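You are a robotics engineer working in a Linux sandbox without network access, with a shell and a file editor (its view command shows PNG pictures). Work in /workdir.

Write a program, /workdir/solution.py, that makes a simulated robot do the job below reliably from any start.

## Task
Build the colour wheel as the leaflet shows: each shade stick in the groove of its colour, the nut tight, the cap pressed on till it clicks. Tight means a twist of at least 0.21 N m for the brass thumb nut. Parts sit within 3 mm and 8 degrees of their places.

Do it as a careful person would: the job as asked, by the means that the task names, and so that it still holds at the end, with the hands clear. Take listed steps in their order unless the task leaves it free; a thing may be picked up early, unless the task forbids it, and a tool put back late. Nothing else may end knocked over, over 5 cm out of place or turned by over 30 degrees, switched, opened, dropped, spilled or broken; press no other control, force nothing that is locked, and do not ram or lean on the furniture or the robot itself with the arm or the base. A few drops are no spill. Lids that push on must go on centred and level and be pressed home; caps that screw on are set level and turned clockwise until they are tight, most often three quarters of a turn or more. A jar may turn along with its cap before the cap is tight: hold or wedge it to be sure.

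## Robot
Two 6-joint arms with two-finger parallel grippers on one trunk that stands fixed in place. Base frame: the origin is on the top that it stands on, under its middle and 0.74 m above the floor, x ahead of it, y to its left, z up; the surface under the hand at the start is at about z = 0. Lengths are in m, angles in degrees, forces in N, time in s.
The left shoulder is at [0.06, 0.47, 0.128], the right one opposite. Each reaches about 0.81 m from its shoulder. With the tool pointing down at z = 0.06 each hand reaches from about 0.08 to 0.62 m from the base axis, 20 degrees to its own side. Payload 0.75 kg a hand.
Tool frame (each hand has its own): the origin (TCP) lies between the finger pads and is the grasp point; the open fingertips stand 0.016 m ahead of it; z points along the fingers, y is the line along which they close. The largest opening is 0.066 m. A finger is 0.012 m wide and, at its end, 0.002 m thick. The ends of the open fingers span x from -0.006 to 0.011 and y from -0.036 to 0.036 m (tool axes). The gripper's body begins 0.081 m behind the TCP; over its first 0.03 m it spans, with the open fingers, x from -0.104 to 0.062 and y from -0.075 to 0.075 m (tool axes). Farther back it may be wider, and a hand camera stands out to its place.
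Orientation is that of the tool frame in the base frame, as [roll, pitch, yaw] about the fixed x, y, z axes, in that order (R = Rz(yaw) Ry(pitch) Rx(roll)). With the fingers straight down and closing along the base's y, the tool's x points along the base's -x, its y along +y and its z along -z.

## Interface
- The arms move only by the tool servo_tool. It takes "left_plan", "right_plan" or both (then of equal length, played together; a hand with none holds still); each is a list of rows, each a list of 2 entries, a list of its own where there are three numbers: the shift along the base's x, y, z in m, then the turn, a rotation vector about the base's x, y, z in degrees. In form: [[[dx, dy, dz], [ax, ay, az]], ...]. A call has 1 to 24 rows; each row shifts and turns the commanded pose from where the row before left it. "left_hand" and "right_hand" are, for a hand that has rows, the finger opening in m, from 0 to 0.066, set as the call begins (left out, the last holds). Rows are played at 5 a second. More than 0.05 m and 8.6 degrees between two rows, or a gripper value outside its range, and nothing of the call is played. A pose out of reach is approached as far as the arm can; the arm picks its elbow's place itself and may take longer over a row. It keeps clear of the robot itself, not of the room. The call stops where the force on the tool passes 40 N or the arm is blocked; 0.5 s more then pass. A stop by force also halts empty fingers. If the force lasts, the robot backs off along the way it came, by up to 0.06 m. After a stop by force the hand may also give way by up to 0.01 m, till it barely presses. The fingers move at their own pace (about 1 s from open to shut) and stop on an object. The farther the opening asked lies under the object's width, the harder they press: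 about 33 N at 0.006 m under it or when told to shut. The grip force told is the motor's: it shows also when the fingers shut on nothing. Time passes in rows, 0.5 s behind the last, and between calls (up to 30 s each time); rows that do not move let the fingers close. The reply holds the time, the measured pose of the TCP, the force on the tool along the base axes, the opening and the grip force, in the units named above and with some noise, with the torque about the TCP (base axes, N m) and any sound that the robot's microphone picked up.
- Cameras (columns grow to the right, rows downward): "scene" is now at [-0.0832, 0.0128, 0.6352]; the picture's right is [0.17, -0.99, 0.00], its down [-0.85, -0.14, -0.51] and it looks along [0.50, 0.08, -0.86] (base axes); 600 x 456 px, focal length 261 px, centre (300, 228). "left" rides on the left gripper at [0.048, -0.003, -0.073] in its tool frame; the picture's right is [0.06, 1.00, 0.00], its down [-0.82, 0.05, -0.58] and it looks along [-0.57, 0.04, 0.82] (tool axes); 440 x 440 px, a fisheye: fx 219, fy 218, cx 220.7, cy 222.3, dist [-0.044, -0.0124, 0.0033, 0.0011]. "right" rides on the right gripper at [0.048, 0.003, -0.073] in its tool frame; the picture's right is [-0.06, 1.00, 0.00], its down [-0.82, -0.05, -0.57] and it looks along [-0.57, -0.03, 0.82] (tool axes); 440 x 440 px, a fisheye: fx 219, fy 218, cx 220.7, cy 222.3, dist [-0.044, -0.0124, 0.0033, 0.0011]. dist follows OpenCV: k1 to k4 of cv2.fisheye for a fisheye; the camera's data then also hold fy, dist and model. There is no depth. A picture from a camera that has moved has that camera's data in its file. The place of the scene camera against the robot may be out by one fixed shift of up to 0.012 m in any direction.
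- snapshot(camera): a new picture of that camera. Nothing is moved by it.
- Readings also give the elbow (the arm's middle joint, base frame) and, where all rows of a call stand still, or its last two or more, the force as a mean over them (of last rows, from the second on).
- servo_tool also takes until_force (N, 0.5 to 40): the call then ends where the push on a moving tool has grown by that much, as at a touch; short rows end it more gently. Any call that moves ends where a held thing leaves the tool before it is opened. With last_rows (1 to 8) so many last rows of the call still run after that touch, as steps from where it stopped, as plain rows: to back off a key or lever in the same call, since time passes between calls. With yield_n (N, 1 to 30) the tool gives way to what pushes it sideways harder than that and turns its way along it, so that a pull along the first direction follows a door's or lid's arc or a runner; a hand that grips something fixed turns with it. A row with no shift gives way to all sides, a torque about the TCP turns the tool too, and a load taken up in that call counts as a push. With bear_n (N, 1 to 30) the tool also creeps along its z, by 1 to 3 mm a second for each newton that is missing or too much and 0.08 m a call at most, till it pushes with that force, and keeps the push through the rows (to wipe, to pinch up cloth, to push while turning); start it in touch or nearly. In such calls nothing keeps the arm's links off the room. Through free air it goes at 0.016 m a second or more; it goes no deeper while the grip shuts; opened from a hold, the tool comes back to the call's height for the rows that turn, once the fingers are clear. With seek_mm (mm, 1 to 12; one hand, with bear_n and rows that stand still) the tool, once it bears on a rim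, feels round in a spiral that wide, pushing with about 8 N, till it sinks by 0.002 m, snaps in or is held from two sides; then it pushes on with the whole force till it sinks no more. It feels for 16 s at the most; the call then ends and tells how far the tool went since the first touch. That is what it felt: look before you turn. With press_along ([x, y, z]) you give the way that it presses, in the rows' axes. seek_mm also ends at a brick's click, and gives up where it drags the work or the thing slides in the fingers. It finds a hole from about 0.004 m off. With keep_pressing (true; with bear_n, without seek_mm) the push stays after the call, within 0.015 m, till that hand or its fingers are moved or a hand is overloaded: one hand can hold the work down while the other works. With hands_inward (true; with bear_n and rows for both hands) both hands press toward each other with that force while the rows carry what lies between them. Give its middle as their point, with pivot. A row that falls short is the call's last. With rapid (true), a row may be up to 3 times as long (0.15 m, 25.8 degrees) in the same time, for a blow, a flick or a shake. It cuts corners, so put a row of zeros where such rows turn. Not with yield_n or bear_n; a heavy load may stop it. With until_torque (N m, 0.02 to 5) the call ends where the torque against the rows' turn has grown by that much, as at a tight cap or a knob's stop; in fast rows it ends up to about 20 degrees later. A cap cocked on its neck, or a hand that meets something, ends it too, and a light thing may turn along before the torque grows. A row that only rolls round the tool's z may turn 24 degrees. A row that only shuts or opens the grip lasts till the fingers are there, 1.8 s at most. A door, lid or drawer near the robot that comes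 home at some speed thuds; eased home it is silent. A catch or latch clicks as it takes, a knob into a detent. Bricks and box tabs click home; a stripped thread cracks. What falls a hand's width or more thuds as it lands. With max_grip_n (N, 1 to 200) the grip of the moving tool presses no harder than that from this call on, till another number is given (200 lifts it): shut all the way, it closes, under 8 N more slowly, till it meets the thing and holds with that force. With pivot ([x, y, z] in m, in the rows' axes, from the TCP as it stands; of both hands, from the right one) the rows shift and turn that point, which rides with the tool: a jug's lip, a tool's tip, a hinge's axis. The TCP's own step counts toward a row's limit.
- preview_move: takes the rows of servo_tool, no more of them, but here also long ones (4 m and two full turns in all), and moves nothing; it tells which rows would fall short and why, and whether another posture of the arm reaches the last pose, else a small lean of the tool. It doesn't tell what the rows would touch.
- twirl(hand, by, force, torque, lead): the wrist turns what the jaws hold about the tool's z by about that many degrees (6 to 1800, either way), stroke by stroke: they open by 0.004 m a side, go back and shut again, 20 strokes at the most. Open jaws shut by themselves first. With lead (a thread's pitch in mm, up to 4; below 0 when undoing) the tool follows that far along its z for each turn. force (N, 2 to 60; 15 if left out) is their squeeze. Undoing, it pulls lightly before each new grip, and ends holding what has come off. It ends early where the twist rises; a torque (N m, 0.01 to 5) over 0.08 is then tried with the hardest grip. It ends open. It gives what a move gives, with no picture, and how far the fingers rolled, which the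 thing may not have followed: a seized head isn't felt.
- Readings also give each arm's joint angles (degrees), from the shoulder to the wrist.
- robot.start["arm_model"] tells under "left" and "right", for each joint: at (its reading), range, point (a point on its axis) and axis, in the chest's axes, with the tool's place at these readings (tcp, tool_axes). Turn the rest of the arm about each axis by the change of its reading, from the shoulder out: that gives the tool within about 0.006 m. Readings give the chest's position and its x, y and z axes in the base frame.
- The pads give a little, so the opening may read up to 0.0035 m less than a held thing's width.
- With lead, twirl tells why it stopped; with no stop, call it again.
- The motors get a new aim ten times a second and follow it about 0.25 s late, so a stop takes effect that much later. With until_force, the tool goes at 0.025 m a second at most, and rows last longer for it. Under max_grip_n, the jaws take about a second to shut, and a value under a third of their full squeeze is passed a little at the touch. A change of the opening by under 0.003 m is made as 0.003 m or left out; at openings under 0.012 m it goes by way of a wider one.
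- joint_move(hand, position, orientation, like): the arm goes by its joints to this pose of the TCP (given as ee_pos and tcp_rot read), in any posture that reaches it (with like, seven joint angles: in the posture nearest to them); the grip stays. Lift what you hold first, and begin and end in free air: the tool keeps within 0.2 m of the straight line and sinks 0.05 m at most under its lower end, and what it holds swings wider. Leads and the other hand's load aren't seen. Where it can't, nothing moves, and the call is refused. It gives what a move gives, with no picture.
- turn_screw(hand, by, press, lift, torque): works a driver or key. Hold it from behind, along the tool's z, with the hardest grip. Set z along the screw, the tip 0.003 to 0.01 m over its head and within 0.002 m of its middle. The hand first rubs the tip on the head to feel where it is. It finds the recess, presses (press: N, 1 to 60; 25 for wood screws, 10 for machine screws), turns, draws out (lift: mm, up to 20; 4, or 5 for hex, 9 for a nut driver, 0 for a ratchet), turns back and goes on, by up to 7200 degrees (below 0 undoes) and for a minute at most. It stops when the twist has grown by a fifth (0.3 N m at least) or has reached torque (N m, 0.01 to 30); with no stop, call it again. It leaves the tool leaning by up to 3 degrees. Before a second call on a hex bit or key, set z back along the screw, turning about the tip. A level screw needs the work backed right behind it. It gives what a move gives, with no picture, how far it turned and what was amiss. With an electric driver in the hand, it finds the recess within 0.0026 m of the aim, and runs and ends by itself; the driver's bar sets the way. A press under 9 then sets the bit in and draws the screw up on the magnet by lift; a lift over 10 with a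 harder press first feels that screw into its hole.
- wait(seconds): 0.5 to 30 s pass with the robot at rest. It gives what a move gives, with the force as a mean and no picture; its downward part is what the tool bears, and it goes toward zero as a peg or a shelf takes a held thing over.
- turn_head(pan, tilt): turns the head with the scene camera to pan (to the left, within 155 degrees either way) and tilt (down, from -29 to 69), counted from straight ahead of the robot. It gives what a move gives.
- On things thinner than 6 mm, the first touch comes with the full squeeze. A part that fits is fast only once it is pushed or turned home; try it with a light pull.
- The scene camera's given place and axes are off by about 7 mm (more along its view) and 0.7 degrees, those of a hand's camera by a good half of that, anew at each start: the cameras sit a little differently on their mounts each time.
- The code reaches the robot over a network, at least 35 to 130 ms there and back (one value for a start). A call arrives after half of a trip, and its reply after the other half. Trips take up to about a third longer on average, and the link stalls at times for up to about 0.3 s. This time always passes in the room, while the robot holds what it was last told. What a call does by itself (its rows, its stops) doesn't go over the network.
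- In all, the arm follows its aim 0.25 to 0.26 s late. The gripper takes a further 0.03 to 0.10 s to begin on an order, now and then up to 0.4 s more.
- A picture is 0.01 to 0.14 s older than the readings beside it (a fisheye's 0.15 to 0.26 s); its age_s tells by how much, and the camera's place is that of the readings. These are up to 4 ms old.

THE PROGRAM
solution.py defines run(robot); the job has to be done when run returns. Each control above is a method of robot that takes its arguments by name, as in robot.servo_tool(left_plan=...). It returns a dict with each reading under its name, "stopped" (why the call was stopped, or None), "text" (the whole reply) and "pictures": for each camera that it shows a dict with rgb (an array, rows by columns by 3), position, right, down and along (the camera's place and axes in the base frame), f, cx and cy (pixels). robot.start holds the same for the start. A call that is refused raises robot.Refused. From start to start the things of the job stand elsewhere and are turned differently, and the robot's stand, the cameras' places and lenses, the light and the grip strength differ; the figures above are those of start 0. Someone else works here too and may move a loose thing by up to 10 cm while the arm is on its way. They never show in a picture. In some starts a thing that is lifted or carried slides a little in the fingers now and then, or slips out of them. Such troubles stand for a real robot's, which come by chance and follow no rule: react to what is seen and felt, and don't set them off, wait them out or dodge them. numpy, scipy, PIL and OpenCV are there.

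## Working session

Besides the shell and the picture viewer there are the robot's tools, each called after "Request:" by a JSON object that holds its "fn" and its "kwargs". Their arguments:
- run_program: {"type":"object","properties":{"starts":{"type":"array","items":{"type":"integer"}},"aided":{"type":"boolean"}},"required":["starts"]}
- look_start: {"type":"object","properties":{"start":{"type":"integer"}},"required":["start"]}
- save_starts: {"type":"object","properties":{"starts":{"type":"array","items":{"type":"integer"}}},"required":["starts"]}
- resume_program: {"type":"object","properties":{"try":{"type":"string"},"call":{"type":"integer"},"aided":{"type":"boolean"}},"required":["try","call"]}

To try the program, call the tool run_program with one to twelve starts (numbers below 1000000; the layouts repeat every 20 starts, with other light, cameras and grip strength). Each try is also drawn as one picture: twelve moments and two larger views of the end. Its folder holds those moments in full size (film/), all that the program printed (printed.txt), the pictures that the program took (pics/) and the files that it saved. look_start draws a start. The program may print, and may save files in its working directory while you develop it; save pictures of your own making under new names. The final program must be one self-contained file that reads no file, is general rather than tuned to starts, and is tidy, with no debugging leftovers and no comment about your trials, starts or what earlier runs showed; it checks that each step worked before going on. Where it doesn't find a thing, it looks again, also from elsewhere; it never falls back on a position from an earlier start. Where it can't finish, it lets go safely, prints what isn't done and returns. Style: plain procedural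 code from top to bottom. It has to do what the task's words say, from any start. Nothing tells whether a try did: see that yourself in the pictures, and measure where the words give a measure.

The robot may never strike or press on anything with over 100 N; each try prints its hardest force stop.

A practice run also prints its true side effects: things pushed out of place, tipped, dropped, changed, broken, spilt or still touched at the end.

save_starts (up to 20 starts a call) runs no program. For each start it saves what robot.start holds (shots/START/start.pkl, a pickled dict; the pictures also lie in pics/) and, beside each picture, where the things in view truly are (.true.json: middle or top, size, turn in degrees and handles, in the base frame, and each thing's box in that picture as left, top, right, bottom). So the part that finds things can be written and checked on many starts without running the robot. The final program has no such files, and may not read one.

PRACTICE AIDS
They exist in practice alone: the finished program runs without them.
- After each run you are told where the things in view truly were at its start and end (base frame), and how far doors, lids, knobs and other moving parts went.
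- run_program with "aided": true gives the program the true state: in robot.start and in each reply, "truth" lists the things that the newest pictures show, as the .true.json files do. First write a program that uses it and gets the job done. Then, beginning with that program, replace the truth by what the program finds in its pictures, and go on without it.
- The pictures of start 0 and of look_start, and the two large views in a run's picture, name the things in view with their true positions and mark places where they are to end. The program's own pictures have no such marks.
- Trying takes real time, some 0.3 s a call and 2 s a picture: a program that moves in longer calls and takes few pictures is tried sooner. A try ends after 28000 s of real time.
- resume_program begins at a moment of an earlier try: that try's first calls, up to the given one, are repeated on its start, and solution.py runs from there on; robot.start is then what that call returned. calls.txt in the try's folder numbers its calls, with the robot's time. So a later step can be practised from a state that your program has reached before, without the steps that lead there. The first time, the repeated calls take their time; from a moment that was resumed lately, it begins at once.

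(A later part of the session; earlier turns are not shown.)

```bash
cd /workdir && cat src/h_plan.py src/i_find.py src/j_ready.py
```

```text
# ---------------------------------------------------------------- choosing grips

WIDTHS = {"cover": 0.028, "sleeve": 0.022, "washer": 0.022, "nut": 0.029, "cap": 0.0173, **{colour: 0.0124 for colour in COLOURS}}
OPENINGS = {name: width + (0.011 if name == "washer" else 0.015) for name, width in WIDTHS.items()}
# Where a round part is gripped: the height on its axis, and how far the fingertips reach past that point.
GRIP_POINTS = {"cover": (0.016, 0.007), "sleeve": (0.018, 0.008), "washer": (0.001, 0.004), "nut": (0.0095, 0.007), "cap": (0.007, 0.0048)}
TIP = np.array([0.003, 0, 0.016])
NAIL = np.array([0.062, 0, 0])


def doubt():
    """A chance cost that grows with each failed attempt, so that the next one goes about it differently."""
    return WORLD["attempt"] * WORLD["dice"].rand()


def strain(hand, pose, name, points, rise=0.02):
    """How awkward a pose is for the hand, by reach and by room; infinite where it will not do."""
    postures = [posture(hand, shifted(pose, UP * z), 2 * DEG) for z in (rise, 0)]
    if postures[0] is None or postures[1] is None:
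        return np.inf
    boxes = hand_boxes(OPENINGS[name])
    room, above = (clearance(shifted(pose, UP * z), boxes, points) for z in (0, 0.015))
    corners = apply(pose, np.where(pose[2, :3] > 0, boxes[:4, 0], boxes[:4, 1]))
    if room < 0.002 or any(corner[2] < floor_at(corner, 0.06) + 0.006 for corner in corners):
        return np.inf
    return max(0, 42 - postures[0][2] / DEG) / 6 + max(0, 0.005 - room) * 400 + max(0, 0.012 - above) * 300


def round_grip(name, heading, lean):
    """The tool's pose in the frame of a round part."""
    height, reach = GRIP_POINTS[name]
    axes = tool_axes(heading, lean)
    return frame(axes, UP * height - axes @ [0.002, 0, TIP[2] - reach])


def grips(name, pose):
    """Ways to take a part that lies at this pose: their cost and the tool's pose in the part's frame."""
    floor = floor_at(pose[:3, 3])
    if name in COLOURS:
        flat = pose[2, 3] < floor + 0.006
        for cost, lean in ((0, 0), (2, 6)) if flat else ((0, 7), (1, 12), (2, 0)):
            axes = tool_axes(0, lean * DEG)
            yield cost, frame(axes, NAIL - UP * (0.002 if flat else 0.0065) - axes @ TIP)
        return
    upright = pose[2, 2] > np.cos(12 * DEG)
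    headings = np.arange(0, 360, 15) * DEG if upright else bearing(pose[2]) + np.array([0, np.pi])
    for lean in (0, 10, -10, 20, -20, 30) if upright else range(-80, 81, 5):
        for heading in headings:
            grip = round_grip(name, heading, lean * DEG)
            slant = np.arccos(-(pose @ grip)[2, 2]) / DEG
            tips = apply(pose @ grip, TIP + [[0.005, 0, 0], [-0.005, 0, 0]])[:, 2].min()
            across = abs((pose @ grip)[:3, 1] @ WORLD["mat"][:3, 0]) if name == "washer" and pose[2, 3] > floor + 0.004 else 0
            if slant < 56 and across < 0.55:
                yield (lean / 20) ** 2 + (slant / 30) ** 2 + 3 * across, shifted(grip, pose[2, :3] * max(0, floor - 0.0005 - tips))


def holds(name, grip):
    """Ways to hold a part over its place: their cost and its pose in the wheel's frame as it goes over the pin or post."""
    if name in COLOURS:
        return [((pitch - 2) / 4 + (roll / 5) ** 2, seat(name) @ frame(rotation([0, -pitch * DEG, 0]) @ rotation([roll * DEG, 0, 0])))
                for pitch in (2, 7) for roll in (0, 5, -5, 10, -10, 14, -14)]
    # A cap that is held askew is hard to measure and to press.
    cost = 30 * (1 + grip[2, 2]) * (name == "cap")
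    return [(cost, frame(turn_z(turn * DEG), UP * (POST_HEIGHT - 0.006))) for turn in range(0, 360, 30)]


def viewpoint(hand, name, above):
    """A pose over the post, moved aside until neither the fingers nor the load hide the wheel."""
    ahead, sight = unit(np.cross(above[:3, 1], UP)), above[:3, :3] @ [-0.4, 0, 1]
    to_wheel = (WORLD["wheel"] - above @ ARMS[hand]["mount"])[:3, 3]
    aside = max((to_wheel - sight * to_wheel[2] / sight[2]) @ ahead, 0.06 * (name == "cover"))
    return raised(hand, shifted(above, ahead * aside), 0)


def placing(hand, name, grip, points):
    """The easiest way to hold a part over its place with this grip: cost and pose in the wheel's frame."""
    ways = [(np.inf, None)]
    for cost, hold in holds(name, grip):
        goal = WORLD["wheel"] @ hold @ grip
        cost += strain(hand, goal, name, points)
        if name in SHAPES and cost < np.inf:
            cost += 0.2 * abs(posture(hand, goal)[5]) + strain(hand, shifted(goal, UP * (seat(name)[2, 3] - hold[2, 3] + 0.004)), name, points)
            cost += 0.2 * strain(hand, viewpoint(hand, name, shifted(goal, UP * 0.02)), name, points, 0)
        ways.append((cost + doubt(), hold))
    return min(ways, key=lambda way: way[0])


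def takings(name, pose, points):
    """For each hand and lean the easiest way to take a part: cost, hand and grip, the best first."""
    best = {}
    for hand in HANDS:
        for cost, grip in grips(name, pose):
            cost += strain(hand, pose @ grip, name, points)
            if cost < np.inf:
                cost += 0.2 * abs(posture(hand, pose @ grip)[5]) * (name in SHAPES) + doubt()
                key = (hand, round(grip[2, 0], 2))
                best[key] = min(best.get(key, (np.inf,)), (cost, hand, grip), key=lambda way: way[0])
    return sorted(best.values(), key=lambda way: way[0])


def plan(name, pose, coming=()):
    """The easiest way for one hand to bring a part to its place: whole cost, cost of placing it, hand and grip."""
    points, best = obstacles(name, coming), (np.inf, np.inf, None, None)
    for cost, hand, grip in takings(name, pose, points):
        if cost < best[0]:
            more = placing(hand, name, grip, points)[0]
            best = min(best, (cost + more, more, hand, grip), key=lambda way: way[0])
    return best


def free_spots(name):
    """Poses on the mat or the table, clear of everything, where a part could be set down; those between the arms first."""
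    points = obstacles(name)
    tree, spots = cKDTree(points[points[:, 2] < 0.08, :2]), []
    offset = frame(None, UP * STICK_THICK - NAIL) if name in COLOURS else np.eye(4)
    for x in np.arange(0.1, 0.42, 0.015):
        for y in np.arange(-0.18, 0.181, 0.02):
            for heading in np.arange(0, 360, 30 if name in COLOURS else 360) * DEG:
                pose = frame(turn_z(heading), [x, y, 0]) @ offset
                body = apply(pose, outline(name))
                floors = {floor_at(corner + spare) for corner in body[::len(body) // 3] for spare in ring(0.022, 0, 4)}
                room = tree.query(body[:, :2])[0].min()
                if len(floors) == 1 and room > 0.018:
                    spots.append((np.hypot(x - 0.16, y) - 3 * min(room, 0.04), shifted(pose, UP * floors.pop())))
    return [spot for _, spot in sorted(spots, key=lambda entry: entry[0])]


def nearer_hand(name):
    place = apply(WORLD["wheel"] @ seat(name), NAIL * (name in COLOURS))
    return min(HANDS, key=lambda hand: np.linalg.norm(place - ARMS[hand]["shoulder"]))


def plan_relay(hand, name, grip, tilts=(0, 12, 24)):
    """Where to set a part down with this grip so that it is easily brought to its place: whole cost and pose.
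    A round part may be let go at a tilt that eases the hand's lean; from a slight one it rights itself."""
    points, ways, spots = obstacles(name), [], free_spots(name)
    upright = np.cross(grip[:3, 2], -UP)
    for tilt in tilts if name in SHAPES else (0,):
        attitude = rotation(unit(upright) * min(tilt * DEG, np.arccos(-np.clip(grip[2, 2], -1, 1))))
        for spot in spots:
            for turn in (0,) if name in COLOURS else np.arange(0, 360, 45) * DEG:
                pose = resting(name, spot @ frame(turn_z(turn) @ attitude), spot[2, 3])
                at = shifted(pose @ grip, UP * 0.002)
                cost = strain(hand, at, name, points, 0.06) + 400 * max(0, 0.015 - clearance(at, hand_boxes(0.05), points))
                if cost < 4:
                    whole, last, taker, _ = plan(name, spot)
                    ways.append((cost + whole + tilt / 12, pose))
                    if taker == nearer_hand(name) and cost + whole - last < 1:
                        return ways[-1]
                    break
            if len(ways) > (150 if name in COLOURS else 8):
                break
        if ways:
            break
    return min(ways, key=lambda way: way[0], default=(np.inf, None))


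# ---------------------------------------------------------------- finding things on the table

TABLE = np.array([0.28, 0.0, 0.0])
TABLE_HALF = (0.3, 0.48)
RACK_TOP = 0.02


def spot_mat(picture):
    """The pose of the grey mat's middle."""
    cell = 0.003
    flat, points = plan_view(picture, frame(None, TABLE + UP * 0.004), 0.4, 0.54, cell)
    grey = tint(flat)[..., 1]
    grey = np.clip(grey, *np.percentile(grey, [35, 80]))
    x, y = np.meshgrid(np.arange(-66, 67) * cell, np.arange(-114, 115) * cell, indexing="ij")
    best = (-np.inf, None)
    for yaw in np.arange(-12, 12.1, 1.0) * DEG:
        depth = np.minimum(MAT_HALF[0] - np.abs(x * np.cos(yaw) + y * np.sin(yaw)), MAT_HALF[1] - np.abs(y * np.cos(yaw) - x * np.sin(yaw)))
        border = np.clip(depth / cell, -1, 1) * (np.abs(depth) < 0.016)
        scores = cv2.filter2D(grey - grey.mean(), -1, (border - border.mean()).astype(np.float32))
        if scores.max() > best[0]:
            best = (scores.max(), frame(turn_z(yaw), points.reshape(-1, 3)[scores.argmax()] * [1, 1, 0]))
    return best[1]


def unexplained(picture, points):
    """Which points are in view and neither hidden by the wheel nor taken up by the robot, the leaflet or the basket."""
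    eye, wheel = picture["pose"][:3, 3], WORLD["wheel"][:3, 3]
    sight = eye + (points - eye) * ((eye[2] - wheel[2]) / (eye[2] - points[..., 2:]))
    covered = (np.linalg.norm(sight - wheel, axis=-1) < 0.085) & (points[..., 2] < wheel[2] - 0.01)
    local = apply(inverse(WORLD["mat"]), points)
    beyond = (local[..., 0] > MAT_HALF[0] + 0.035) | ((local[..., 0] > 0.05) & (local[..., 1] < -MAT_HALF[1] - 0.04))
    for foot, radius in [(ARMS[hand]["shoulder"], 0.15) for hand in HANDS] + [(np.zeros(3), 0.05)]:
        covered |= np.linalg.norm((points - foot)[..., :2], axis=-1) < radius
    return in_view(picture, pixels(picture, points)) & ~covered & ~beyond


def other_parts(name):
    """The known poses of all parts but this one, loose or in place."""
    poses = dict(WORLD["places"], **{other: WORLD["wheel"] @ seat(other) for other in WORLD["built"]})
    return {other: pose for other, pose in poses.items() if other != name}


def masked(picture, name, points, margin, depth):
    """Which points the camera sees within a margin of another known part that lies at most this deep below them."""
    eye = picture["pose"][:3, 3]
    others = np.vstack([apply(pose, outline(other)) for other, pose in other_parts(name).items()] + [eye + UP])
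    others = others[others[:, 2] > points[..., 2].min() - depth]
    apart = cKDTree(unit(others - eye)).query(unit(points - eye), distance_upper_bound=0.15)[0]
    return apart * np.linalg.norm(points - eye, axis=-1) < margin


def peaks(scores, count, apart):
    """Indices of the highest scores that lie some cells apart."""
    scores, found = scores.copy(), []
    for _ in range(count):
        row, column = np.unravel_index(scores.argmax(), scores.shape)
        found.append((row, column))
        scores[max(0, row - apart):row + apart + 1, max(0, column - apart):column + apart + 1] = -1
    return found


def spot_sticks(picture, colours, height, headings):
    """For each colour the likeliest poses of a stick at this height, with their scores."""
    cell, half = 0.002, 24
    flat, points = plan_view(picture, frame(None, TABLE + UP * height), *TABLE_HALF, cell)
    flat, allowed = tone(flat), unexplained(picture, points)
    fine = np.arange(-2 * half - 0.5, 2 * half + 1) * cell / 2
    x, y = np.meshgrid(fine, fine, indexing="ij")
    scores = np.empty((len(colours), len(headings)) + flat.shape[:2], np.float32)
    for k, heading in enumerate(headings):
        along, across = x * np.cos(heading) + y * np.sin(heading), y * np.cos(heading) - x * np.sin(heading)
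        window = ((np.abs(along) < 0.046) & (np.abs(across) < 0.013))[::2, ::2].astype(np.float32)
        window /= window.sum()
        variance = (cv2.filter2D(flat ** 2, -1, window) - cv2.filter2D(flat, -1, window) ** 2).sum(2)
        for c, colour in enumerate(colours):
            paint = cv2.resize(stick_paint(colour, along + 0.033, across).astype(np.float32), window.shape, interpolation=cv2.INTER_AREA)
            paint = tone(cv2.GaussianBlur(paint, (0, 0), 1.0))
            paint -= np.tensordot(window, paint, 2)
            power = (window[..., None] * paint ** 2).sum()
            product = sum(cv2.filter2D(flat[..., i], -1, window * paint[..., i]) for i in range(3))
            scores[c, k] = product / np.sqrt(power * (np.maximum(variance, 0) + 0.15 * power)) * allowed
    return {colour: [(scores[c, :, i, j].max(), frame(turn_z(headings[scores[c, :, i, j].argmax()]), points[i, j]) @ frame(None, [-0.033, 0, 0]))
                     for i, j in peaks(scores[c].max(0), 6, 10)] for c, colour in enumerate(colours)}


def ring_mean(image, inner, outer, cell):
    """The mean of a plan view over a ring round each cell."""
    steps = np.arange(-int(outer / cell) - 1, int(outer / cell) + 2) * cell
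    radius = np.hypot(*np.meshgrid(steps, steps))
    weights = np.clip((outer - radius) / cell + 0.5, 0, 1) * np.clip((radius - inner) / cell + 0.5 + (inner == 0), 0, 1)
    return cv2.filter2D(image, -1, (weights / weights.sum()).astype(np.float32))


def spot_round(picture, name):
    """The likeliest places of a round part, with their scores, leaving out the places of the other parts."""
    cell = 0.0015
    height = {"cover": 0.006, "sleeve": 0.025, "washer": 0.008, "nut": 0.013, "cap": 0.011}[name]
    flat, points = plan_view(picture, frame(None, TABLE + UP * (height + 0.005)), *TABLE_HALF, cell)
    allowed = unexplained(picture, points)
    on_mat = np.all(np.abs(apply(inverse(WORLD["mat"]), points)[..., :2]) < MAT_HALF - 0.02, 2)
    if (allowed & on_mat).any():
        flat = flat * (np.array([140, 144, 150], np.float32) / np.median(flat[allowed & on_mat] + 1, 0))
    hue, light = tint(flat), np.log(flat.sum(2) + 40)
    if name == "cover":
        dark = np.clip((np.median(light) - light - 0.4) / 0.5, 0, 1) * (np.linalg.norm(hue[..., :2], axis=2) < 0.17)
        scores = ring_mean(dark, 0, 0.04, cell) - 1.5 * ring_mean(dark, 0.049, 0.058, cell)
    elif name == "nut":
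        yellow = np.clip(-hue[..., 1] - 1.5 * np.maximum(0, np.abs(hue[..., 0] - 0.09) - 0.07), 0, 0.4)
        face = ring_mean(light, 0.007, 0.012, cell)
        glint = np.clip(face - ring_mean(light, 0.019, 0.025, cell) - 0.1, 0, 0.3) * (face - ring_mean(light, 0, 0.003, cell) > 0.15)
        scores = 6 * (ring_mean(yellow, 0.005, 0.013, cell) - ring_mean(yellow, 0.019, 0.025, cell)) + 5 * glint
        scores += 1.5 * np.minimum(face - ring_mean(light, 0, 0.003, cell), 0.4)
        scores *= np.clip(ring_mean(yellow, 0.005, 0.013, cell) / 0.08, 0, 1)
    elif name == "washer":
        inside, outside = ring_mean(light, 0.005, 0.01, cell), ring_mean(light, 0.014, 0.019, cell)
        rough = np.sqrt(np.maximum(ring_mean(light ** 2, 0.005, 0.01, cell) - inside ** 2, 0))
        rough += np.sqrt(np.maximum(ring_mean(light ** 2, 0.014, 0.019, cell) - outside ** 2, 0))
        scores = np.abs(inside - outside) / (rough + 0.1) * np.clip(2 - 20 * np.linalg.norm(ring_mean(hue, 0.005, 0.01, cell)[..., :2], axis=2), 0, 1)
    else:
        pink = np.clip((hue[..., 0] - 0.1) / 0.15, 0, 1) * np.clip((0.5 * hue[..., 0] + hue[..., 1] + 0.03) / 0.08, 0, 1) * (hue[..., 1] < 0.15)
        pink = pink.astype(np.float32)
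        scores = ring_mean(pink, 0, 0.016, cell) if name == "sleeve" else ring_mean(pink, 0, 0.007, cell) - 2 * ring_mean(pink, 0.015, 0.021, cell)
    scores = scores * (allowed & ~masked(picture, name, points, 0.01, 0.03)) * (np.where(on_mat, 1, 0.4) if name == "washer" else 1)
    return [(scores[cell], frame(None, np.r_[points[cell][:2], floor_at(points[cell])])) for cell in peaks(scores, 4, 15)]


# Views of the wheel: turn from the shoulder's bearing, distance back, height and lean; the last ones are spares.
VIEWS = ((0, 0.11, 0.19, 0), (0, 0.03, 0.19, 25), (-50, 0.11, 0.17, 0), (-65, 0.1, 0.11, 0), (0, 0.1, 0.1, 0), (0, 0.12, 0.11, -15),
         (0, 0.08, 0.11, 25), (60, 0.1, 0.11, 0), (50, 0.07, 0.16, 15), (35, 0.08, 0.11, 25), (35, 0.12, 0.11, -15), (-35, 0.08, 0.11, 25),
         (-35, 0.12, 0.11, -15), (95, 0.1, 0.13, 0), (-95, 0.1, 0.13, 0), (20, 0.05, 0.2, 0))


def look_over():
    """A picture from the head with the hands out of the way, shifted so that it agrees with the hands' view of the wheel."""
    for hand in HANDS:
        park(hand)
    picture = look("scene")
    picture["pose"] = shifted(picture["pose"], WORLD["shift"])
    return picture


def calibrate_hand(hand):
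    """Shows the wheel to a hand's camera from several sides; tells whether it was seen often enough."""
    seen = 0
    for turn, back, height, lean in VIEWS:
        centre = WORLD["wheel"][:3, 3]
        heading = bearing(centre - ARMS[hand]["shoulder"]) + turn * DEG
        goal = frame(tool_axes(heading, lean * DEG), np.r_[centre[:2], height] - back * level(heading))
        if seen < 9 and posture(hand, goal, 2 * DEG) is not None and clearance(goal, hand_boxes(0.066), obstacles()) > 0.02:
            travel(hand, goal)
            if add_view(hand):
                seen += 1
                calibrate()
    return seen >= 4


def taken(name, pose):
    """Whether another part is known to lie where this one is thought to be."""
    middle = apply(pose, outline(name).mean(0))
    return any(np.linalg.norm(apply(at, outline(other).mean(0)) - middle) < 0.016 for other, at in other_parts(name).items())


def read_rack(hand):
    """Looks down on the sticks on this hand's side of the mat and notes where each colour lies."""
    side = np.sign(ARMS[hand]["shoulder"][1])
    heading = bearing(WORLD["mat"][:3, 0]) + side * 90 * DEG
    travel(hand, frame(tool_axes(heading, -8 * DEG), apply(WORLD["mat"], [0, side * 0.27, 0.14])))
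    picture = look(hand)
    missing = [colour for colour in COLOURS if colour not in WORLD["places"]]
    for colour, guesses in spot_sticks(picture, missing, RACK_TOP, [heading]).items():
        for score, guess in guesses:
            likely = score > 0.4 and side * apply(inverse(WORLD["mat"]), guess[:3, 3])[1] > 0.1 and not taken(colour, guess)
            pose = see_stick(picture, colour, guess, 4) if likely else None
            if pose is not None and shows_colour(picture, pose, colour):
                WORLD["places"][colour] = pose
                WORLD["rails"].append(apply(pose, [[x, y, -0.002] for x in (0.001, 0.04) for y in (-0.018, -0.006, 0.006, 0.018)]))
                break


def get_ready():
    """Finds the mat and the wheel, calibrates the hands on the wheel and notes where the parts lie."""
    for hand in HANDS:
        move(hand, PARK[hand])
        step(hand, PARK[hand])
    picture = look("scene")
    for _ in range(3):
        rough = spot_wheel(picture)[0]
        WORLD.update(mat=spot_mat(picture), wheel=rough, views=[])
        for arm in ARMS.values():
            arm.update(offsets=np.zeros(6), mount=arm["told_mount"])
        seen = all(calibrate_hand(hand) for hand in HANDS)
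        picture = look_over()
        if seen and np.linalg.norm(gap(spot_wheel(picture)[0], rough) * np.repeat([1, 0.05], 3)) < 0.012:
            break
    else:
        raise Trouble("the wheel is not seen well")
    WORLD["shift"] = (WORLD["wheel"] - rough)[:3, 3] * [1, 1, 0]
    WORLD["mat"] = shifted(WORLD["mat"], WORLD["shift"])
    picture["pose"] = shifted(picture["pose"], WORLD["shift"])
    for hand in HANDS[::-1]:
        read_rack(hand)
    for name in ("cover", "sleeve", "cap", "nut", "washer"):
        WORLD["places"][name] = spot_round(picture, name)[0][1]
```

```bash
cd /workdir && cat src/k_sticks.py src/l_search.py
```

```text
# ---------------------------------------------------------------- handling parts

# How far above their places the nut and the cap rest before they are turned or pressed home.
LOOSE = {"nut": 0.009, "cap": 0.004}


def flattened(pose):
    """The pose with its slight tilt left out; a marked tilt is kept."""
    return frame(turn_z(bearing(pose[:3, 0])), pose[:3, 3]) if pose[2, 2] > np.cos(5 * DEG) else pose


def see(picture, name, pose, reach, loose=False):
    """Finds a part near a pose, which may be loose in tilt too; returns None if it is not there."""
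    if name in COLOURS:
        return see_stick(picture, name, pose, reach)
    pose, share = see_round(picture, name, pose, reach, *(0.003, 0.04) if loose else ())
    return pose if share > 0.45 else None


def look_at_part(hand, name, reach):
    """Measures a loose part anew from where the hand stands."""
    pose = WORLD["places"].pop(name)
    pose = see(look(hand), name, pose, reach, pose[2, 2] < 0.99)
    if pose is None:
        raise Trouble("the %s is not where it was" % title(name))
    WORLD["places"][name] = flattened(pose)
    return WORLD["places"][name]


def look_at_load(hand, strict=True):
    """Measures how the load sits in the fingers; returns the picture."""
    arm, picture = ARMS[hand], look(hand)
    pose = see(picture, arm["load"], hand_pose(hand) @ arm["held"], 24, True)
    if reading(hand, "gripper_width") < 0.006 or (pose is None and strict):
        raise Trouble("the %s is not in the fingers as it should be" % title(arm["load"]))
    if pose is not None:
        arm["held"] = inverse(hand_pose(hand)) @ pose
    return picture


def look_at_wheel(picture):
    """The wheel's pose as this close picture shows it."""
    pose, _, count = measure_wheel(picture, 0, (0.002, 0.008))
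    if count < 45 or np.linalg.norm(gap(picture["pose"] @ pose, WORLD["wheel"])[:3]) > 0.002:
        other, _, more = measure_wheel(picture, 24, (0.004, 0.02))
        pose, count = (other, more) if more > count else (pose, count)
    if count < 30:
        before, WORLD["wheel"] = WORLD["wheel"], spot_wheel(picture)[0]
        pose, _, count = measure_wheel(picture, 12, (0.004, 0.02))
        WORLD["wheel"] = before
    if count < 30:
        raise Trouble("the wheel is not where it was")
    pose = picture["pose"] @ pose
    shift = gap(pose, WORLD["wheel"])
    if np.linalg.norm(shift[:2]) > 0.003 or abs(shift[5]) > 2 * DEG:
        WORLD["wheel"] = frame(turn_z(shift[5]) @ WORLD["wheel"][:3, :3], WORLD["wheel"][:3, 3] + shift[:3] * [1, 1, 0])
    return pose


def take(hand, name, grip):
    """Picks a part up with this grip."""
    arm = ARMS[hand]
    travel(hand, shifted(WORLD["places"][name] @ grip, UP * 0.035), OPENINGS[name])
    pose = look_at_part(hand, name, 30)
    step(hand, shifted(pose @ grip, UP * 0.012))
    pose = look_at_part(hand, name, 8)
    lower(hand, pose @ grip)
    width = set_fingers(hand, 0.0, max_grip_n=18)
    if abs(width - WIDTHS[name]) > 0.004:
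        raise Trouble("the fingers missed the %s" % title(name))
    arm.update(load=name, held=inverse(hand_pose(hand)) @ WORLD["places"].pop(name))
    WORLD["heard"] = []
    move(hand, shifted(hand_pose(hand), UP * 0.016), 0.008)
    look_at_load(hand)


def let_go(hand):
    """Opens the fingers and lifts them clear, and notes where the load was left."""
    arm, name = ARMS[hand], ARMS[hand]["load"]
    WORLD["places"][name] = hand_pose(hand) @ arm["held"]
    arm.update(load=None, held=np.eye(4))
    set_fingers(hand, OPENINGS[name])
    move(hand, raised(hand, hand_pose(hand), hand_pose(hand)[2, 3] + 0.02), 0.01)


def set_down(hand):
    """Sets the load down at a free spot, upright if its grip allows."""
    arm, name = ARMS[hand], ARMS[hand]["load"]
    spot = plan_relay(hand, name, inverse(arm["held"]), (0, 12, 24, 32, 180))[1]
    if spot is None:
        raise Trouble("there is no room to set the %s down" % title(name))
    travel(hand, shifted(spot @ inverse(arm["held"]), UP * 0.025))
    look_at_load(hand, False)
    goal = spot @ inverse(arm["held"])
    lower(hand, shifted(goal, UP * max(0.001, floor_at(spot[:3, 3]) + 0.001 - apply(goal, TIP)[2])))
    let_go(hand)


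def engage(hand, hold, wheel=None):
    """Lines the load's hole up over the pin or post and lowers it on to it, a little aside if it does not go."""
    arm = ARMS[hand]

    def miss(aside):
        picture = look_at_load(hand)
        goal = shifted((look_at_wheel(picture) if wheel is None else wheel) @ hold, aside)
        error = gap(goal, hand_pose(hand) @ arm["held"])
        return goal @ inverse(arm["held"]), np.linalg.norm(error[:2]), -error[2]

    for offset in ((0, 0), (0, 0), (1, 0), (-1, 0), (0, 1), (0, -1)):
        aside = hand_pose(hand)[:3, :2] @ offset * [0.0013, 0.0013, 0]
        for attempt in range(5):
            goal, off, above = miss(aside)
            if off < 0.0008 + 0.0001 * attempt and above < 0.012:
                break
            settle(hand, shifted(goal, UP * 0.0085))
        lower(hand, shifted(goal, UP * 0.0003))
        _, off, above = miss(np.zeros(3))
        if off < (0.0016 if wheel is None else 0.003) and above < 0.0035:
            return
        move(hand, shifted(hand_pose(hand), UP * 0.013), 0.007)
    raise Trouble("the %s does not go on" % title(arm["load"]))


def misplacement(picture, name):
    """How far a part lies off its place on the wheel: sideways, upwards, in tilt and in turn; infinite if it is not seen there."""
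    place = look_at_wheel(picture) @ seat(name)
    pose = see(picture, name, shifted(place, UP * LOOSE.get(name, 0) / 2), 12 + 1000 * LOOSE.get(name, 0), True)
    if pose is None or (name in SHAPES and not shows_paint(picture, pose, name)):
        return np.full(4, np.inf)
    miss = gap(inverse(place) @ pose, np.eye(4))
    return np.array([np.linalg.norm(miss[:2]), miss[2], np.linalg.norm(miss[3:5]), abs(miss[5]) * (name in COLOURS)])


def in_place(picture, name):
    """Whether a close picture shows a part in its groove or on the post, if not yet turned or pressed home."""
    limits = (0.0018, 0.002, 6 * DEG, 5 * DEG) if name in COLOURS else (0.003, 0.003 + LOOSE.get(name, 0), 8 * DEG, 1)
    return np.all(misplacement(picture, name) < limits)


def leave(hand):
    """Lets go of the load and checks that it is in its place."""
    name = ARMS[hand]["load"]
    let_go(hand)
    if not in_place(look(hand), name):
        raise Trouble("the %s is not seen in its place" % title(name))


def seat_stick(hand, hold):
    """Lowers the held stick's hole over its pin and leaves it in its groove."""
    travel(hand, shifted(WORLD["wheel"] @ hold @ inverse(ARMS[hand]["held"]), UP * 0.022))
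    engage(hand, hold)
    leave(hand)


def put_on_post(hand, hold):
    """Brings the held part's bore over the tip of the post and leads it down, but for the cap, to the parts below."""
    arm, name = ARMS[hand], ARMS[hand]["load"]
    above = shifted(WORLD["wheel"] @ hold @ inverse(arm["held"]), UP * 0.02)
    travel(hand, viewpoint(hand, name, above))
    wheel = look_at_wheel(look_at_load(hand))
    if np.linalg.norm(gap(above, hand_pose(hand))[:3]) > 0.01:
        travel(hand, shifted(wheel @ hold @ inverse(arm["held"]), UP * 0.02))
    engage(hand, hold, wheel)
    if name != "cap":
        end = seat(name)[2, 3] + LOOSE.get(name, 0) + (0.0045 if name == "washer" else 0.002)
        for height in np.linspace(hold[2, 3], end, int((hold[2, 3] - end) / 0.02) + 2)[1:]:
            step(hand, wheel @ frame(hold[:3, :3], UP * height) @ inverse(arm["held"]))
        leave(hand)


def pick(name):
    """Takes a part with a hand that can bring it to its place, by way of the table if it is better changed over."""
    cost, _, hand, grip = plan(name, WORLD["places"][name])
    for first, giver, way in takings(name, WORLD["places"][name], obstacles(name))[:1]:
        if cost > first + 3.5 and cost > first + 3.5 + plan_relay(giver, name, way)[0]:
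            take(giver, name, way)
            set_down(giver)
            if name in COLOURS:
                look_at_part(giver, name, 24)
            else:
                locate(name)
            _, _, hand, grip = plan(name, WORLD["places"][name])
    if hand is None:
        raise Trouble("no hand can bring the %s to its place" % title(name))
    take(hand, name, grip)
    return hand, placing(hand, name, grip, obstacles(name))[1]


# ---------------------------------------------------------------- searching

# Places on the mat, from its middle, that the hands look down on when the head does not see a part.
SURVEY = ((0, 0.17), (0, -0.17), (-0.13, 0.08), (-0.13, -0.08), (0.1, 0.1), (0.1, -0.1), (-0.05, 0.31), (-0.05, -0.31))
# A line of sight of the hand's camera, in the tool frame, that passes clear of the fingers.
SIGHT = unit([-0.2, 0, 1])


def look_down(point, distances, slant=0):
    """A picture of a point from above or at a slant, by the hand that gets there most easily."""
    points, views = obstacles(), []
    for hand in HANDS:
        for turn in np.arange(-150, 151, 30) * DEG:
            for lean in (-10, 0, 15, 30):
                axes = tool_axes(bearing(point - ARMS[hand]["shoulder"]) + turn, lean * DEG)
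                for distance in distances:
                    view = frame(axes, point - axes @ (distance * SIGHT + ARMS[hand]["mount"][:3, 3]))
                    q = posture(hand, shifted(view, UP * 0.02), 3 * DEG)
                    if q is not None and clearance(view, hand_boxes(0.066), points) > 0.018:
                        cost = abs(turn) / 2 + 30 * distance + abs(lean - slant) / 20 + max(0, 1.1 - q[2]) * 3
                        views.append((cost + doubt(), hand, view))
    if not views:
        raise Trouble("no hand gets a view")
    _, hand, view = min(views, key=lambda entry: entry[0])
    travel(hand, view, 0.066)
    return look(hand)


def guesses(picture, name):
    """The poses at which a picture may show a part, the likeliest first."""
    if name in SHAPES:
        return [pose for score, pose in spot_round(picture, name) if score > 0.15]
    found = [entry for height in (MAT_TOP + STICK_THICK, RACK_TOP, WHEEL_TOP + 0.004)
             for entry in spot_sticks(picture, [name], height, np.arange(0, 360, 12) * DEG)[name]]
    return [pose for score, pose in sorted(found, key=lambda entry: -entry[0]) if score > 0.35 and not taken(name, pose)][:6]


def inspect(name, guess):
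    """Looks closely at a place where a part may be, and notes its pose if it is there."""
    picture = look_down(apply(guess, outline(name).mean(0)), (0.13, 0.16, 0.19, 0.22))
    if name in COLOURS:
        poses = (see_stick(picture, name, pose, 8) for pose in guesses(picture, name))
        pose = next((pose for pose in poses if pose is not None and shows_colour(picture, pose, name)), None)
    else:
        pose, share = see_round_anyhow(picture, name, guess)
        if share < 0.55 or not shows_paint(picture, pose, name) or masked(picture, name, apply(pose, outline(name).mean(0)), 0.006, 0):
            pose = None
    if pose is not None:
        WORLD["places"][name] = flattened(pose)
    return pose is not None


def locate(name):
    """Finds a part where it last was, or else by the head's camera, or else by the hands' cameras."""
    if name in WORLD["places"] and inspect(name, WORLD["places"][name]):
        return
    WORLD["places"].pop(name, None)
    for spot in (None,) + SURVEY:
        picture = look_over() if spot is None else look_down(apply(WORLD["mat"], np.r_[spot, 0]), (0.23, 0.27))
        if any(inspect(name, guess) for guess in guesses(picture, name)[:2]):
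            return
    raise Trouble("the %s is not to be found" % title(name))
```

```bash
cd /workdir && cat src/m_nut.py src/n_main.py src/dbg.py src/x7.py dev/ed.py dev/off.py dev/show.py
```

```text
# ---------------------------------------------------------------- the nut and the cap

TIGHT = 0.21
WRIST_FRICTION = 0.06
STROKE = 300 * DEG


def clicked():
    """Whether anything has clicked since the last part was picked up."""
    return any("snap" in sound or "click" in sound for sound in WORLD["heard"])


def bear_down(hand, force, give):
    """Aims ever further below what the tool touches until it pushes with this force, has sunk this far or something clicks."""
    start, height = ARMS[hand]["aim"], hand_pose(hand)[2, 3]
    for depth in np.arange(0.008, force / 500 + 0.005, 0.004):
        play(hand, [shifted(start, -UP * depth)], rest=2)
        if reading(hand, "force")[2] > force or hand_pose(hand)[2, 3] < height - give or clicked():
            break


def over_post(height):
    """The hand that stands most nearly upright with its TCP this high over the wheel, and its tool's axes."""
    top = apply(WORLD["wheel"], UP * height)
    hand = min(HANDS, key=lambda hand: np.linalg.norm(top - ARMS[hand]["shoulder"]))
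    for lean in np.arange(0, 25, 0.5) * DEG:
        axes = tool_axes(bearing(top - ARMS[hand]["shoulder"]), lean)
        q = posture(hand, frame(axes, top))
        if q is not None and q[2] > 28 * DEG:
            return hand, axes
    raise Trouble("the post is out of reach")


def twist(hand):
    """The torque that the wrist exerts clockwise about the tool, its own friction included."""
    return -reading(hand, "wrist_torque") @ hand_pose(hand)[:3, 2]


def twist_home(hand):
    """Turns the seated nut on in small steps; returns the greatest twist that it took, less the wrist's own friction."""
    greatest = 0
    for _ in range(25):
        play(hand, [ARMS[hand]["aim"] @ frame(turn_z(3 * DEG))], rest=2)
        if reading(hand, "gripper_width") < WIDTHS["nut"] - 0.004:
            break
        greatest = max(greatest, twist(hand) - WRIST_FRICTION)
        if greatest > 1.6 * TIGHT:
            break
    return greatest


def tighten_nut():
    """Screws the nut down stroke by stroke, bearing on it so that the stand cannot turn along."""
    hand, axes = over_post(POST_HEIGHT + 0.012)
    arm, axes, twists, seated = ARMS[hand], axes @ turn_z(-STROKE / 2), [], False

    def grip(wheel, rise):
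        return frame(axes, apply(wheel @ seat("nut"), UP * (rise + 0.0105)) - 0.0105 * axes[:, 2])

    above = grip(WORLD["wheel"], LOOSE["nut"])
    travel(hand, raised(hand, above, above[2, 3] + 0.02), OPENINGS["nut"])
    for _ in range(18):
        picture = look(hand)
        aside, rise = misplacement(picture, "nut")[:2]
        if aside > 0.003:
            raise Trouble("the nut is not on the post")
        if twists and rise < 0.0025 and max(twists) > TIGHT * (1.35 if len(twists) < 3 else 1):
            move(hand, raised(hand, above, above[2, 3] + 0.02), 0.01)
            print("The nut took a twist of %.2f N m." % max(twists))
            return
        goal = grip(look_at_wheel(picture), rise)
        step(hand, goal)
        if np.linalg.norm(gap(goal, hand_pose(hand))[:2]) > 0.0015:
            settle(hand, goal, 0.001)
        relax(hand)
        set_fingers(hand, 0.0, max_grip_n=200)
        bear_down(hand, 13, 0.003)
        start = arm["q"][5]
        if seated:
            twists.append(twist_home(hand))
            seated = twists[-1] > 0.1
        else:
            seated = bool(play(hand, [arm["aim"] @ frame(turn_z(STROKE * k / 3)) for k in (1, 2, 3)], until_torque=0.15)["stopped"])
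        relax(hand)
        set_fingers(hand, OPENINGS["nut"])
        back = (start - arm["q"][5]) * (arm["axes"][5] @ arm["tcp"][:3, 2])
        play(hand, [arm["aim"] @ frame(turn_z(back * k / 3)) for k in (1, 2, 3)], rest=2)
    raise Trouble("the nut does not get tight")


def press_cap(hand=None):
    """Presses the cap home with the hand that holds it, or else from above with shut fingers."""
    if hand:
        set_fingers(hand, 0.0, max_grip_n=200)
        relax(hand)
        bear_down(hand, 30, 0.008)
        relax(hand)
        leave(hand)
    if not clicked():
        top = seat("cap")[2, 3] + LOOSE["cap"] + height_of("cap")
        hand, axes = over_post(top + 0.03)
        travel(hand, frame(axes, apply(WORLD["wheel"], UP * (top + 0.012)) - axes @ TIP), OPENINGS["cap"])
        goal = frame(axes, apply(look_at_wheel(look(hand)), UP * (top + 0.002)) - axes @ TIP)
        set_fingers(hand, 0.0)
        settle(hand, goal)
        relax(hand)
        bear_down(hand, 32, 0.012)
        relax(hand)
        move(hand, shifted(goal, UP * 0.01), 0.01)
        set_fingers(hand, OPENINGS["cap"])
        if not (clicked() and in_place(look(hand), "cap")):
            raise Trouble("the cap does not click")


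# ---------------------------------------------------------------- the job

def free_hand(hand):
    """Rids a hand of its load without letting it fall, and lifts it clear."""
    arm = ARMS[hand]
    relax(hand)
    if arm["load"] and reading(hand, "gripper_width") < 0.006:
        arm.update(load=None, held=np.eye(4))
    if arm["load"]:
        foot = (inverse(WORLD["wheel"]) @ hand_pose(hand) @ arm["held"])[:3, 3]
        if arm["load"] in SHAPES and np.hypot(*foot[:2]) < 0.004 and foot[2] < POST_HEIGHT - 0.003:
            let_go(hand)
        else:
            set_down(hand)
    elif reading(hand, "grip_force") > 3:
        set_fingers(hand, min(reading(hand, "gripper_width") + 0.016, 0.066))
        move(hand, raised(hand, hand_pose(hand), hand_pose(hand)[2, 3] + 0.025), 0.01)


def view_place(name):
    """A close picture of a part's place on the wheel, once the head has seen where the wheel stands."""
    rough, score = spot_wheel(look_over())
    if score > 0.5 and np.linalg.norm(gap(rough, WORLD["wheel"]) * np.repeat([1, 0.08], 3)) > 0.015:
        WORLD["wheel"] = rough
    return look_down(apply(WORLD["wheel"] @ seat(name), outline(name).mean(0)), (0.13, 0.16, 0.19), 15 * (name in SHAPES))


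def build(name, doubted=False):
    """Brings a part to its place and makes it fast there; after any trouble it looks again and starts anew."""
    for attempt in range(8):
        try:
            hand, WORLD["attempt"] = None, attempt
            if attempt or doubted:
                for each in HANDS:
                    free_hand(each)
            if not ((attempt or doubted) and in_place(view_place(name), name)):
                if attempt or name in SHAPES or name not in WORLD["places"]:
                    locate(name)
                hand, hold = pick(name)
                (seat_stick if name in COLOURS else put_on_post)(hand, hold)
            WORLD["places"].pop(name, None)
            if name == "nut":
                WORLD["built"].append(name)
                tighten_nut()
            if name == "cap":
                press_cap(hand)
            WORLD["places"].pop(name, None)
            WORLD["built"] += [name] * (name not in WORLD["built"])
            return
        except Trouble as trouble:
            WORLD["built"] = [other for other in WORLD["built"] if other != name]
            print("Trouble with the %s: %s." % (title(name), trouble))
    raise Trouble("the %s could not be put in its place" % title(name))


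def check_sticks():
    """Makes sure that all sticks still lie in their grooves before they are covered."""
    picture = look_down(WORLD["wheel"][:3, 3], (0.16, 0.19, 0.22))
    for colour in COLOURS:
        if not in_place(picture, colour):
            WORLD["built"].remove(colour)
            build(colour, True)


def run(robot):
    set_up(robot)
    try:
        get_ready()
        for colour in COLOURS:
            build(colour)
        check_sticks()
        for name in SHAPES:
            build(name)
    except Trouble as trouble:
        print("Stopped: %s. Not done: %s." % (trouble, ", ".join(title(name) for name in PARTS if name not in WORLD["built"])))
    for hand in HANDS:
        try:
            free_hand(hand)
            park(hand)
        except Trouble as trouble:
            print("The %s hand is not clear: %s." % (hand, trouble))

# ---------------------------------------------------------------- debugging
import pickle, time, traceback
np.set_printoptions(precision=2, suppress=True, linewidth=220)
LOG = []; TRACE = []
def mm(T): return (T[:3, 3] * 1e3).round(1)
def eul(T): return Rotation.from_matrix(T[:3, :3]).as_euler("xyz", True).round(1)
def ps(T): return "None" if T is None else "%s %s" % (mm(T), eul(T))
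def tr(*a): TRACE.append("[%.0f] " % WORLD["reply"]["time"] + " ".join(map(str, a)))
def say(*a): tr(*a); print(TRACE[-1])
def er(h, goal):
    e = gap(goal, hand_pose(h)); return "err %s %s F %s" % ((e[:3] * 1e3).round(1), (e[3:] / DEG).round(1), reading(h, "force"))
def extra(r):
    return [l for l in r["text"].split("\n") if not l.startswith(("left_", "right_", "chest", "head pan", "time:", "stops so far", "left joints allow", "right joints allow"))]
def snap(): return pickle.dumps(({k: v for k, v in WORLD.items() if k not in ("robot", "reply")}, ARMS))
def restore(robot, blob):
    w, a = pickle.loads(blob); WORLD.clear(); WORLD.update(heard=[], shift=w.get("scene shift"), attempt=0, dice=np.random.RandomState(0)); WORLD.update(w, robot=robot, reply=robot.start); ARMS.update(a)
def wrap_fn(name, after):
    f = globals()[name]
    def g(*a, **k):
        r = f(*a, **k); after(r, *a, **k); return r
    globals()[name] = g
CALLS = [0]
def _looked(p, camera):
    CALLS[0] += 1
    if 0: tr("   camgap", (gap(camera_pose(p) @ inverse(ARMS[camera]["told_mount"]), forward(camera, p["q"])[0]) * np.repeat([1e3, 1 / DEG], 3)).round(1))
    LOG.append(dict(pic={k: v for k, v in p.items() if k != "image"}, camera=camera, time=WORLD["reply"]["time"], state=snap(), call=CALLS[0])); tr("look", len(LOG) - 1, camera, "call", CALLS[0])
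def _noted(r, _):
    CALLS[0] += 1
    if extra(r) or r["stopped"]: tr("   !", r["stopped"], extra(r))
wrap_fn("look", _looked); wrap_fn("note", _noted)
STEPS = []; _step = step
def step(h, g):
    q0 = ARMS[h]["q"].copy(); goal = line(h, q0, g)[-1]; r = _step(h, g); tr("   step", er(h, g))
    STEPS.append((h, q0, goal, solve(h, ARMS[h]["aim"], goal), ARMS[h]["q"].copy())); return r
wrap_fn("travel", lambda r, h, g, *a: tr("  travel", h, ps(g), er(h, g)))
wrap_fn("set_fingers", lambda r, h, o, **k: tr("   fingers", o, r, reading(h, "grip_force")))
wrap_fn("see_stick", lambda r, p, c, T, reach: tr("   see", c, None if r is None else ps(inverse(T) @ r), "at", ps(r)))
wrap_fn("measure_wheel", lambda r, p, *a: tr("   wheel", ps(inverse(WORLD["wheel"]) @ p["pose"] @ r[0]), r[2]))
wrap_fn("look_at_load", lambda r, h, *a: tr("   held", ps(ARMS[h]["held"]), "in seat", ps(inverse(WORLD["wheel"] @ seat(ARMS[h]["load"])) @ hand_pose(h) @ ARMS[h]["held"])))
wrap_fn("plan", lambda r, c, *a: tr("PLAN", c, round(r[0], 1), round(r[1], 1), r[2], ps(r[3])))
_see = see
def see(p, n, T, reach, loose=False):
    r = _see(p, n, T, reach, loose)
    if n in SHAPES: tr("   see", n, None if r is None else ps(inverse(T) @ r), "at", ps(r), "share %.2f" % SHARE[0])
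    return r
SHARE = [0]
wrap_fn("see_round", lambda r, *a: SHARE.__setitem__(0, r[1]))
wrap_fn("see_round_anyhow", lambda r, p, n, T: tr("   anyhow", n, ps(r[0]), round(r[1], 2), shows_paint(p, r[0], n)))
wrap_fn("calibrate", lambda r: tr("   calib cost %.1f" % r.cost, ps(WORLD["wheel"])))
_route = route
def route(*a):
    try: return _route(*a)
    except Trouble:
        pickle.dump((snap(), a), open("route.pkl", "wb")); raise
def save():
    pickle.dump(dict(log=LOG, state=snap(), steps=STEPS), open("log.pkl", "wb")); open("trace.txt", "w").write("\n".join(TRACE) + "\n")
def truths(*words):
    r = WORLD["robot"].snapshot(camera="scene"); CALLS[0] += 1
    for t in r.get("truth") or []:
        if any(w in t["name"] for w in words): say("   T", t["name"], t.get("centre"), t.get("foot_top_z"), "yaw", t.get("yaw"), "tilt", t.get("tilt"))
def mark(tag):
    pickle.dump(snap(), open("mark_%s.pkl" % tag, "wb")); say("MARK", tag, "call", CALLS[0])
def resume(robot, run, tag, call):
    import glob
    restore(robot, pickle.load(open(glob.glob("/workdir/runs/%s/mark_%s.pkl" % (run, tag))[0], "rb"))); CALLS[0] = call
    note(robot.wait(seconds=0.5))
def nut_view(hand, z):
    p = look(hand); wheel = look_at_wheel(p); T, sh = see_round(p, "nut", wheel @ frame(None, UP * z), 14, 0.006, 0.005)
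    say("  nut", mm(inverse(wheel) @ T), round(sh, 2), "wheel", ps(wheel)); return wheel, (inverse(wheel) @ T)[2, 3]

wrap_fn("misplacement", lambda r, p, n: tr("   misplaced", n, r * [1e3, 1e3, 1 / DEG, 1 / DEG]))
wrap_fn("bear_down", lambda r, h, f, g: tr("   bear", f, reading(h, "force"), "depth %.0f" % (1e3 * (forward(h, ARMS[h]["q"] + lag(h, ARMS[h]["q"], 0))[0] - ARMS[h]["aim"])[2, 3])))
wrap_fn("twist", lambda r, h: tr("     torque %.3f q5 %.1f" % (r, ARMS[h]["q"][5] / DEG), reading(h, "gripper_width"), reading(h, "force")))
wrap_fn("play", lambda r, h, *a, **k: "until_torque" in k and twist(h))
wrap_fn("twist_home", lambda r, h: tr("   twist %.3f" % r))
wrap_fn("build", lambda r, n, *a: (tr("BUILT", n, "call", CALLS[0]), pickle.dump(snap(), open("mark_%s.pkl" % n, "wb"))))
wrap_fn("get_ready", lambda r: (tr("READY call", CALLS[0], ps(WORLD["wheel"]), len(WORLD["places"])), pickle.dump(snap(), open("mark_ready.pkl", "wb"))))
wrap_fn("inspect", lambda r, n, g: tr("  INSPECT", n, ps(g), r))
_print = print
def print(*a):
    if not (a and a[0] is (TRACE or [0])[-1]): tr("PRINT", *a)
    _print("[%.0f]" % WORLD["reply"]["time"], *a)
_run = run
def run(robot):
    try: _run(robot)
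    except Exception: traceback.print_exc()
    tr("END"); save()
def resume_look(robot, run, index):
    e = pickle.load(open("/workdir/runs/%s/log.pkl" % run, "rb"))["log"][index]
    restore(robot, e["state"]); CALLS[0] = e["call"]; note(robot.wait(seconds=0.5))
def hand_truths(hand, *words):
    r = WORLD["robot"].snapshot(camera=hand); CALLS[0] += 1
    say("   T", [(t["name"], t.get("centre"), t.get("yaw"), t.get("tilt")) for t in r.get("truth") or [] if any(w in t["name"] for w in words)])
def run(robot):
    try:
        t = round(robot.start["time"])
        key = min(RESUMES, key=lambda k: abs(k - t))
        resume(robot, *RESUMES[key])
        for name in PARTS:
            if name == "cover" and name not in WORLD["built"]: check_sticks()
            if name not in WORLD["built"]: build(name)
        for hand in HANDS:
            free_hand(hand); park(hand)
    except Exception:
        traceback.print_exc()
    tr("END"); save()
RESUMES = {1004: ("036_start46", "nut", 734), 775: ("031_start50", "washer", 575), 628: ("031_start46", "cover", 486), 529: ("031_start41", "white", 432)}
def sub(f,a,b):
    f='/workdir/src/'+f; s=open(f).read(); assert s.count(a)==1,(f,a,s.count(a)); open(f,'w').write(s.replace(a,b))
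def swap(f,start,end,new):
    f='/workdir/src/'+f; s=open(f).read(); a=s.index(start); b=s.index(end,a+1) if end else len(s); open(f,'w').write(s[:a]+new+s[b:])
import sys; sys.path.insert(0,'/workdir')
from dev.ld import *
from dev.lib import *
import json, time
class R: pass
def truth(s):
    tr=json.load(open(f'/workdir/shots/{s}/pics/000_scene.true.json')); return tr['things'] if isinstance(tr,dict) else tr
def begin(s, places=True):
    r=R(); r.start=pickle.load(open(f'/workdir/shots/{s}/start.pkl','rb')); set_up(r); P={}
    for t in truth(s):
        w=t['name'].split()
        if w[-1]=='stick': P[w[0]]=frame(turn_z(t['yaw']*DEG),np.r_[t['centre'][:2],0.02])@frame(None,[-0.033,0,0]); yaw=t['yaw'] if w[0]=='red' else locals().get('yaw')
        elif w[-1] in SHAPES: P[w[-1]]=frame(None,np.r_[t['centre'][:2],t['foot_top_z'][0]])
        elif w[-1]=='stand': WORLD['wheel']=frame(turn_z((t['yaw']+90)*DEG),np.r_[t['centre'][:2],0.0475])
    WORLD['mat']=frame(turn_z((yaw-90)*DEG),np.r_[np.mean([P[c][:2,3] for c in COLOURS],0),0])
    if places: WORLD['places']=P
    p=dict(r.start['pictures']['scene']); p['pose']=camera_pose(p); p['image']=p['rgb'].astype(np.float32)
    return p,P
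def at(D,i):
    w,a=pickle.loads(D['log'][i]['state']); WORLD.clear(); WORLD.update(attempt=0, dice=np.random.RandomState(0)); WORLD.update(w); ARMS.update(a); return D['log'][i]['pic']
def draw(im,p,pts,s=1,col=(0,0,255)):
    for u,v in pixels(p,pts): cv2.circle(im,(int(round(((u+.5)*s-.5)*16)),int(round(((v+.5)*s-.5)*16))),10,col,-1,cv2.LINE_AA,4)
import sys
from off import *
D=load(sys.argv[1]); s=float(sys.argv[2]); box=list(map(int,sys.argv[3].split(','))); idx=list(map(int,sys.argv[4:]))
ims=[]
for i in idx:
    p=D['log'][i]['pic']; ims.append(bgr(p['image'][box[1]:box[3],box[0]:box[2]],s,'%d %.0f'%(i,D['log'][i]['time'])))
n=max(1,min(len(ims),1400//ims[0].shape[1])); ims+=[ims[0]*0]*(-len(ims)%n)
cv2.imwrite('/tmp/o.png',np.vstack([np.hstack(ims[k:k+n]) for k in range(0,len(ims),n)]))
```

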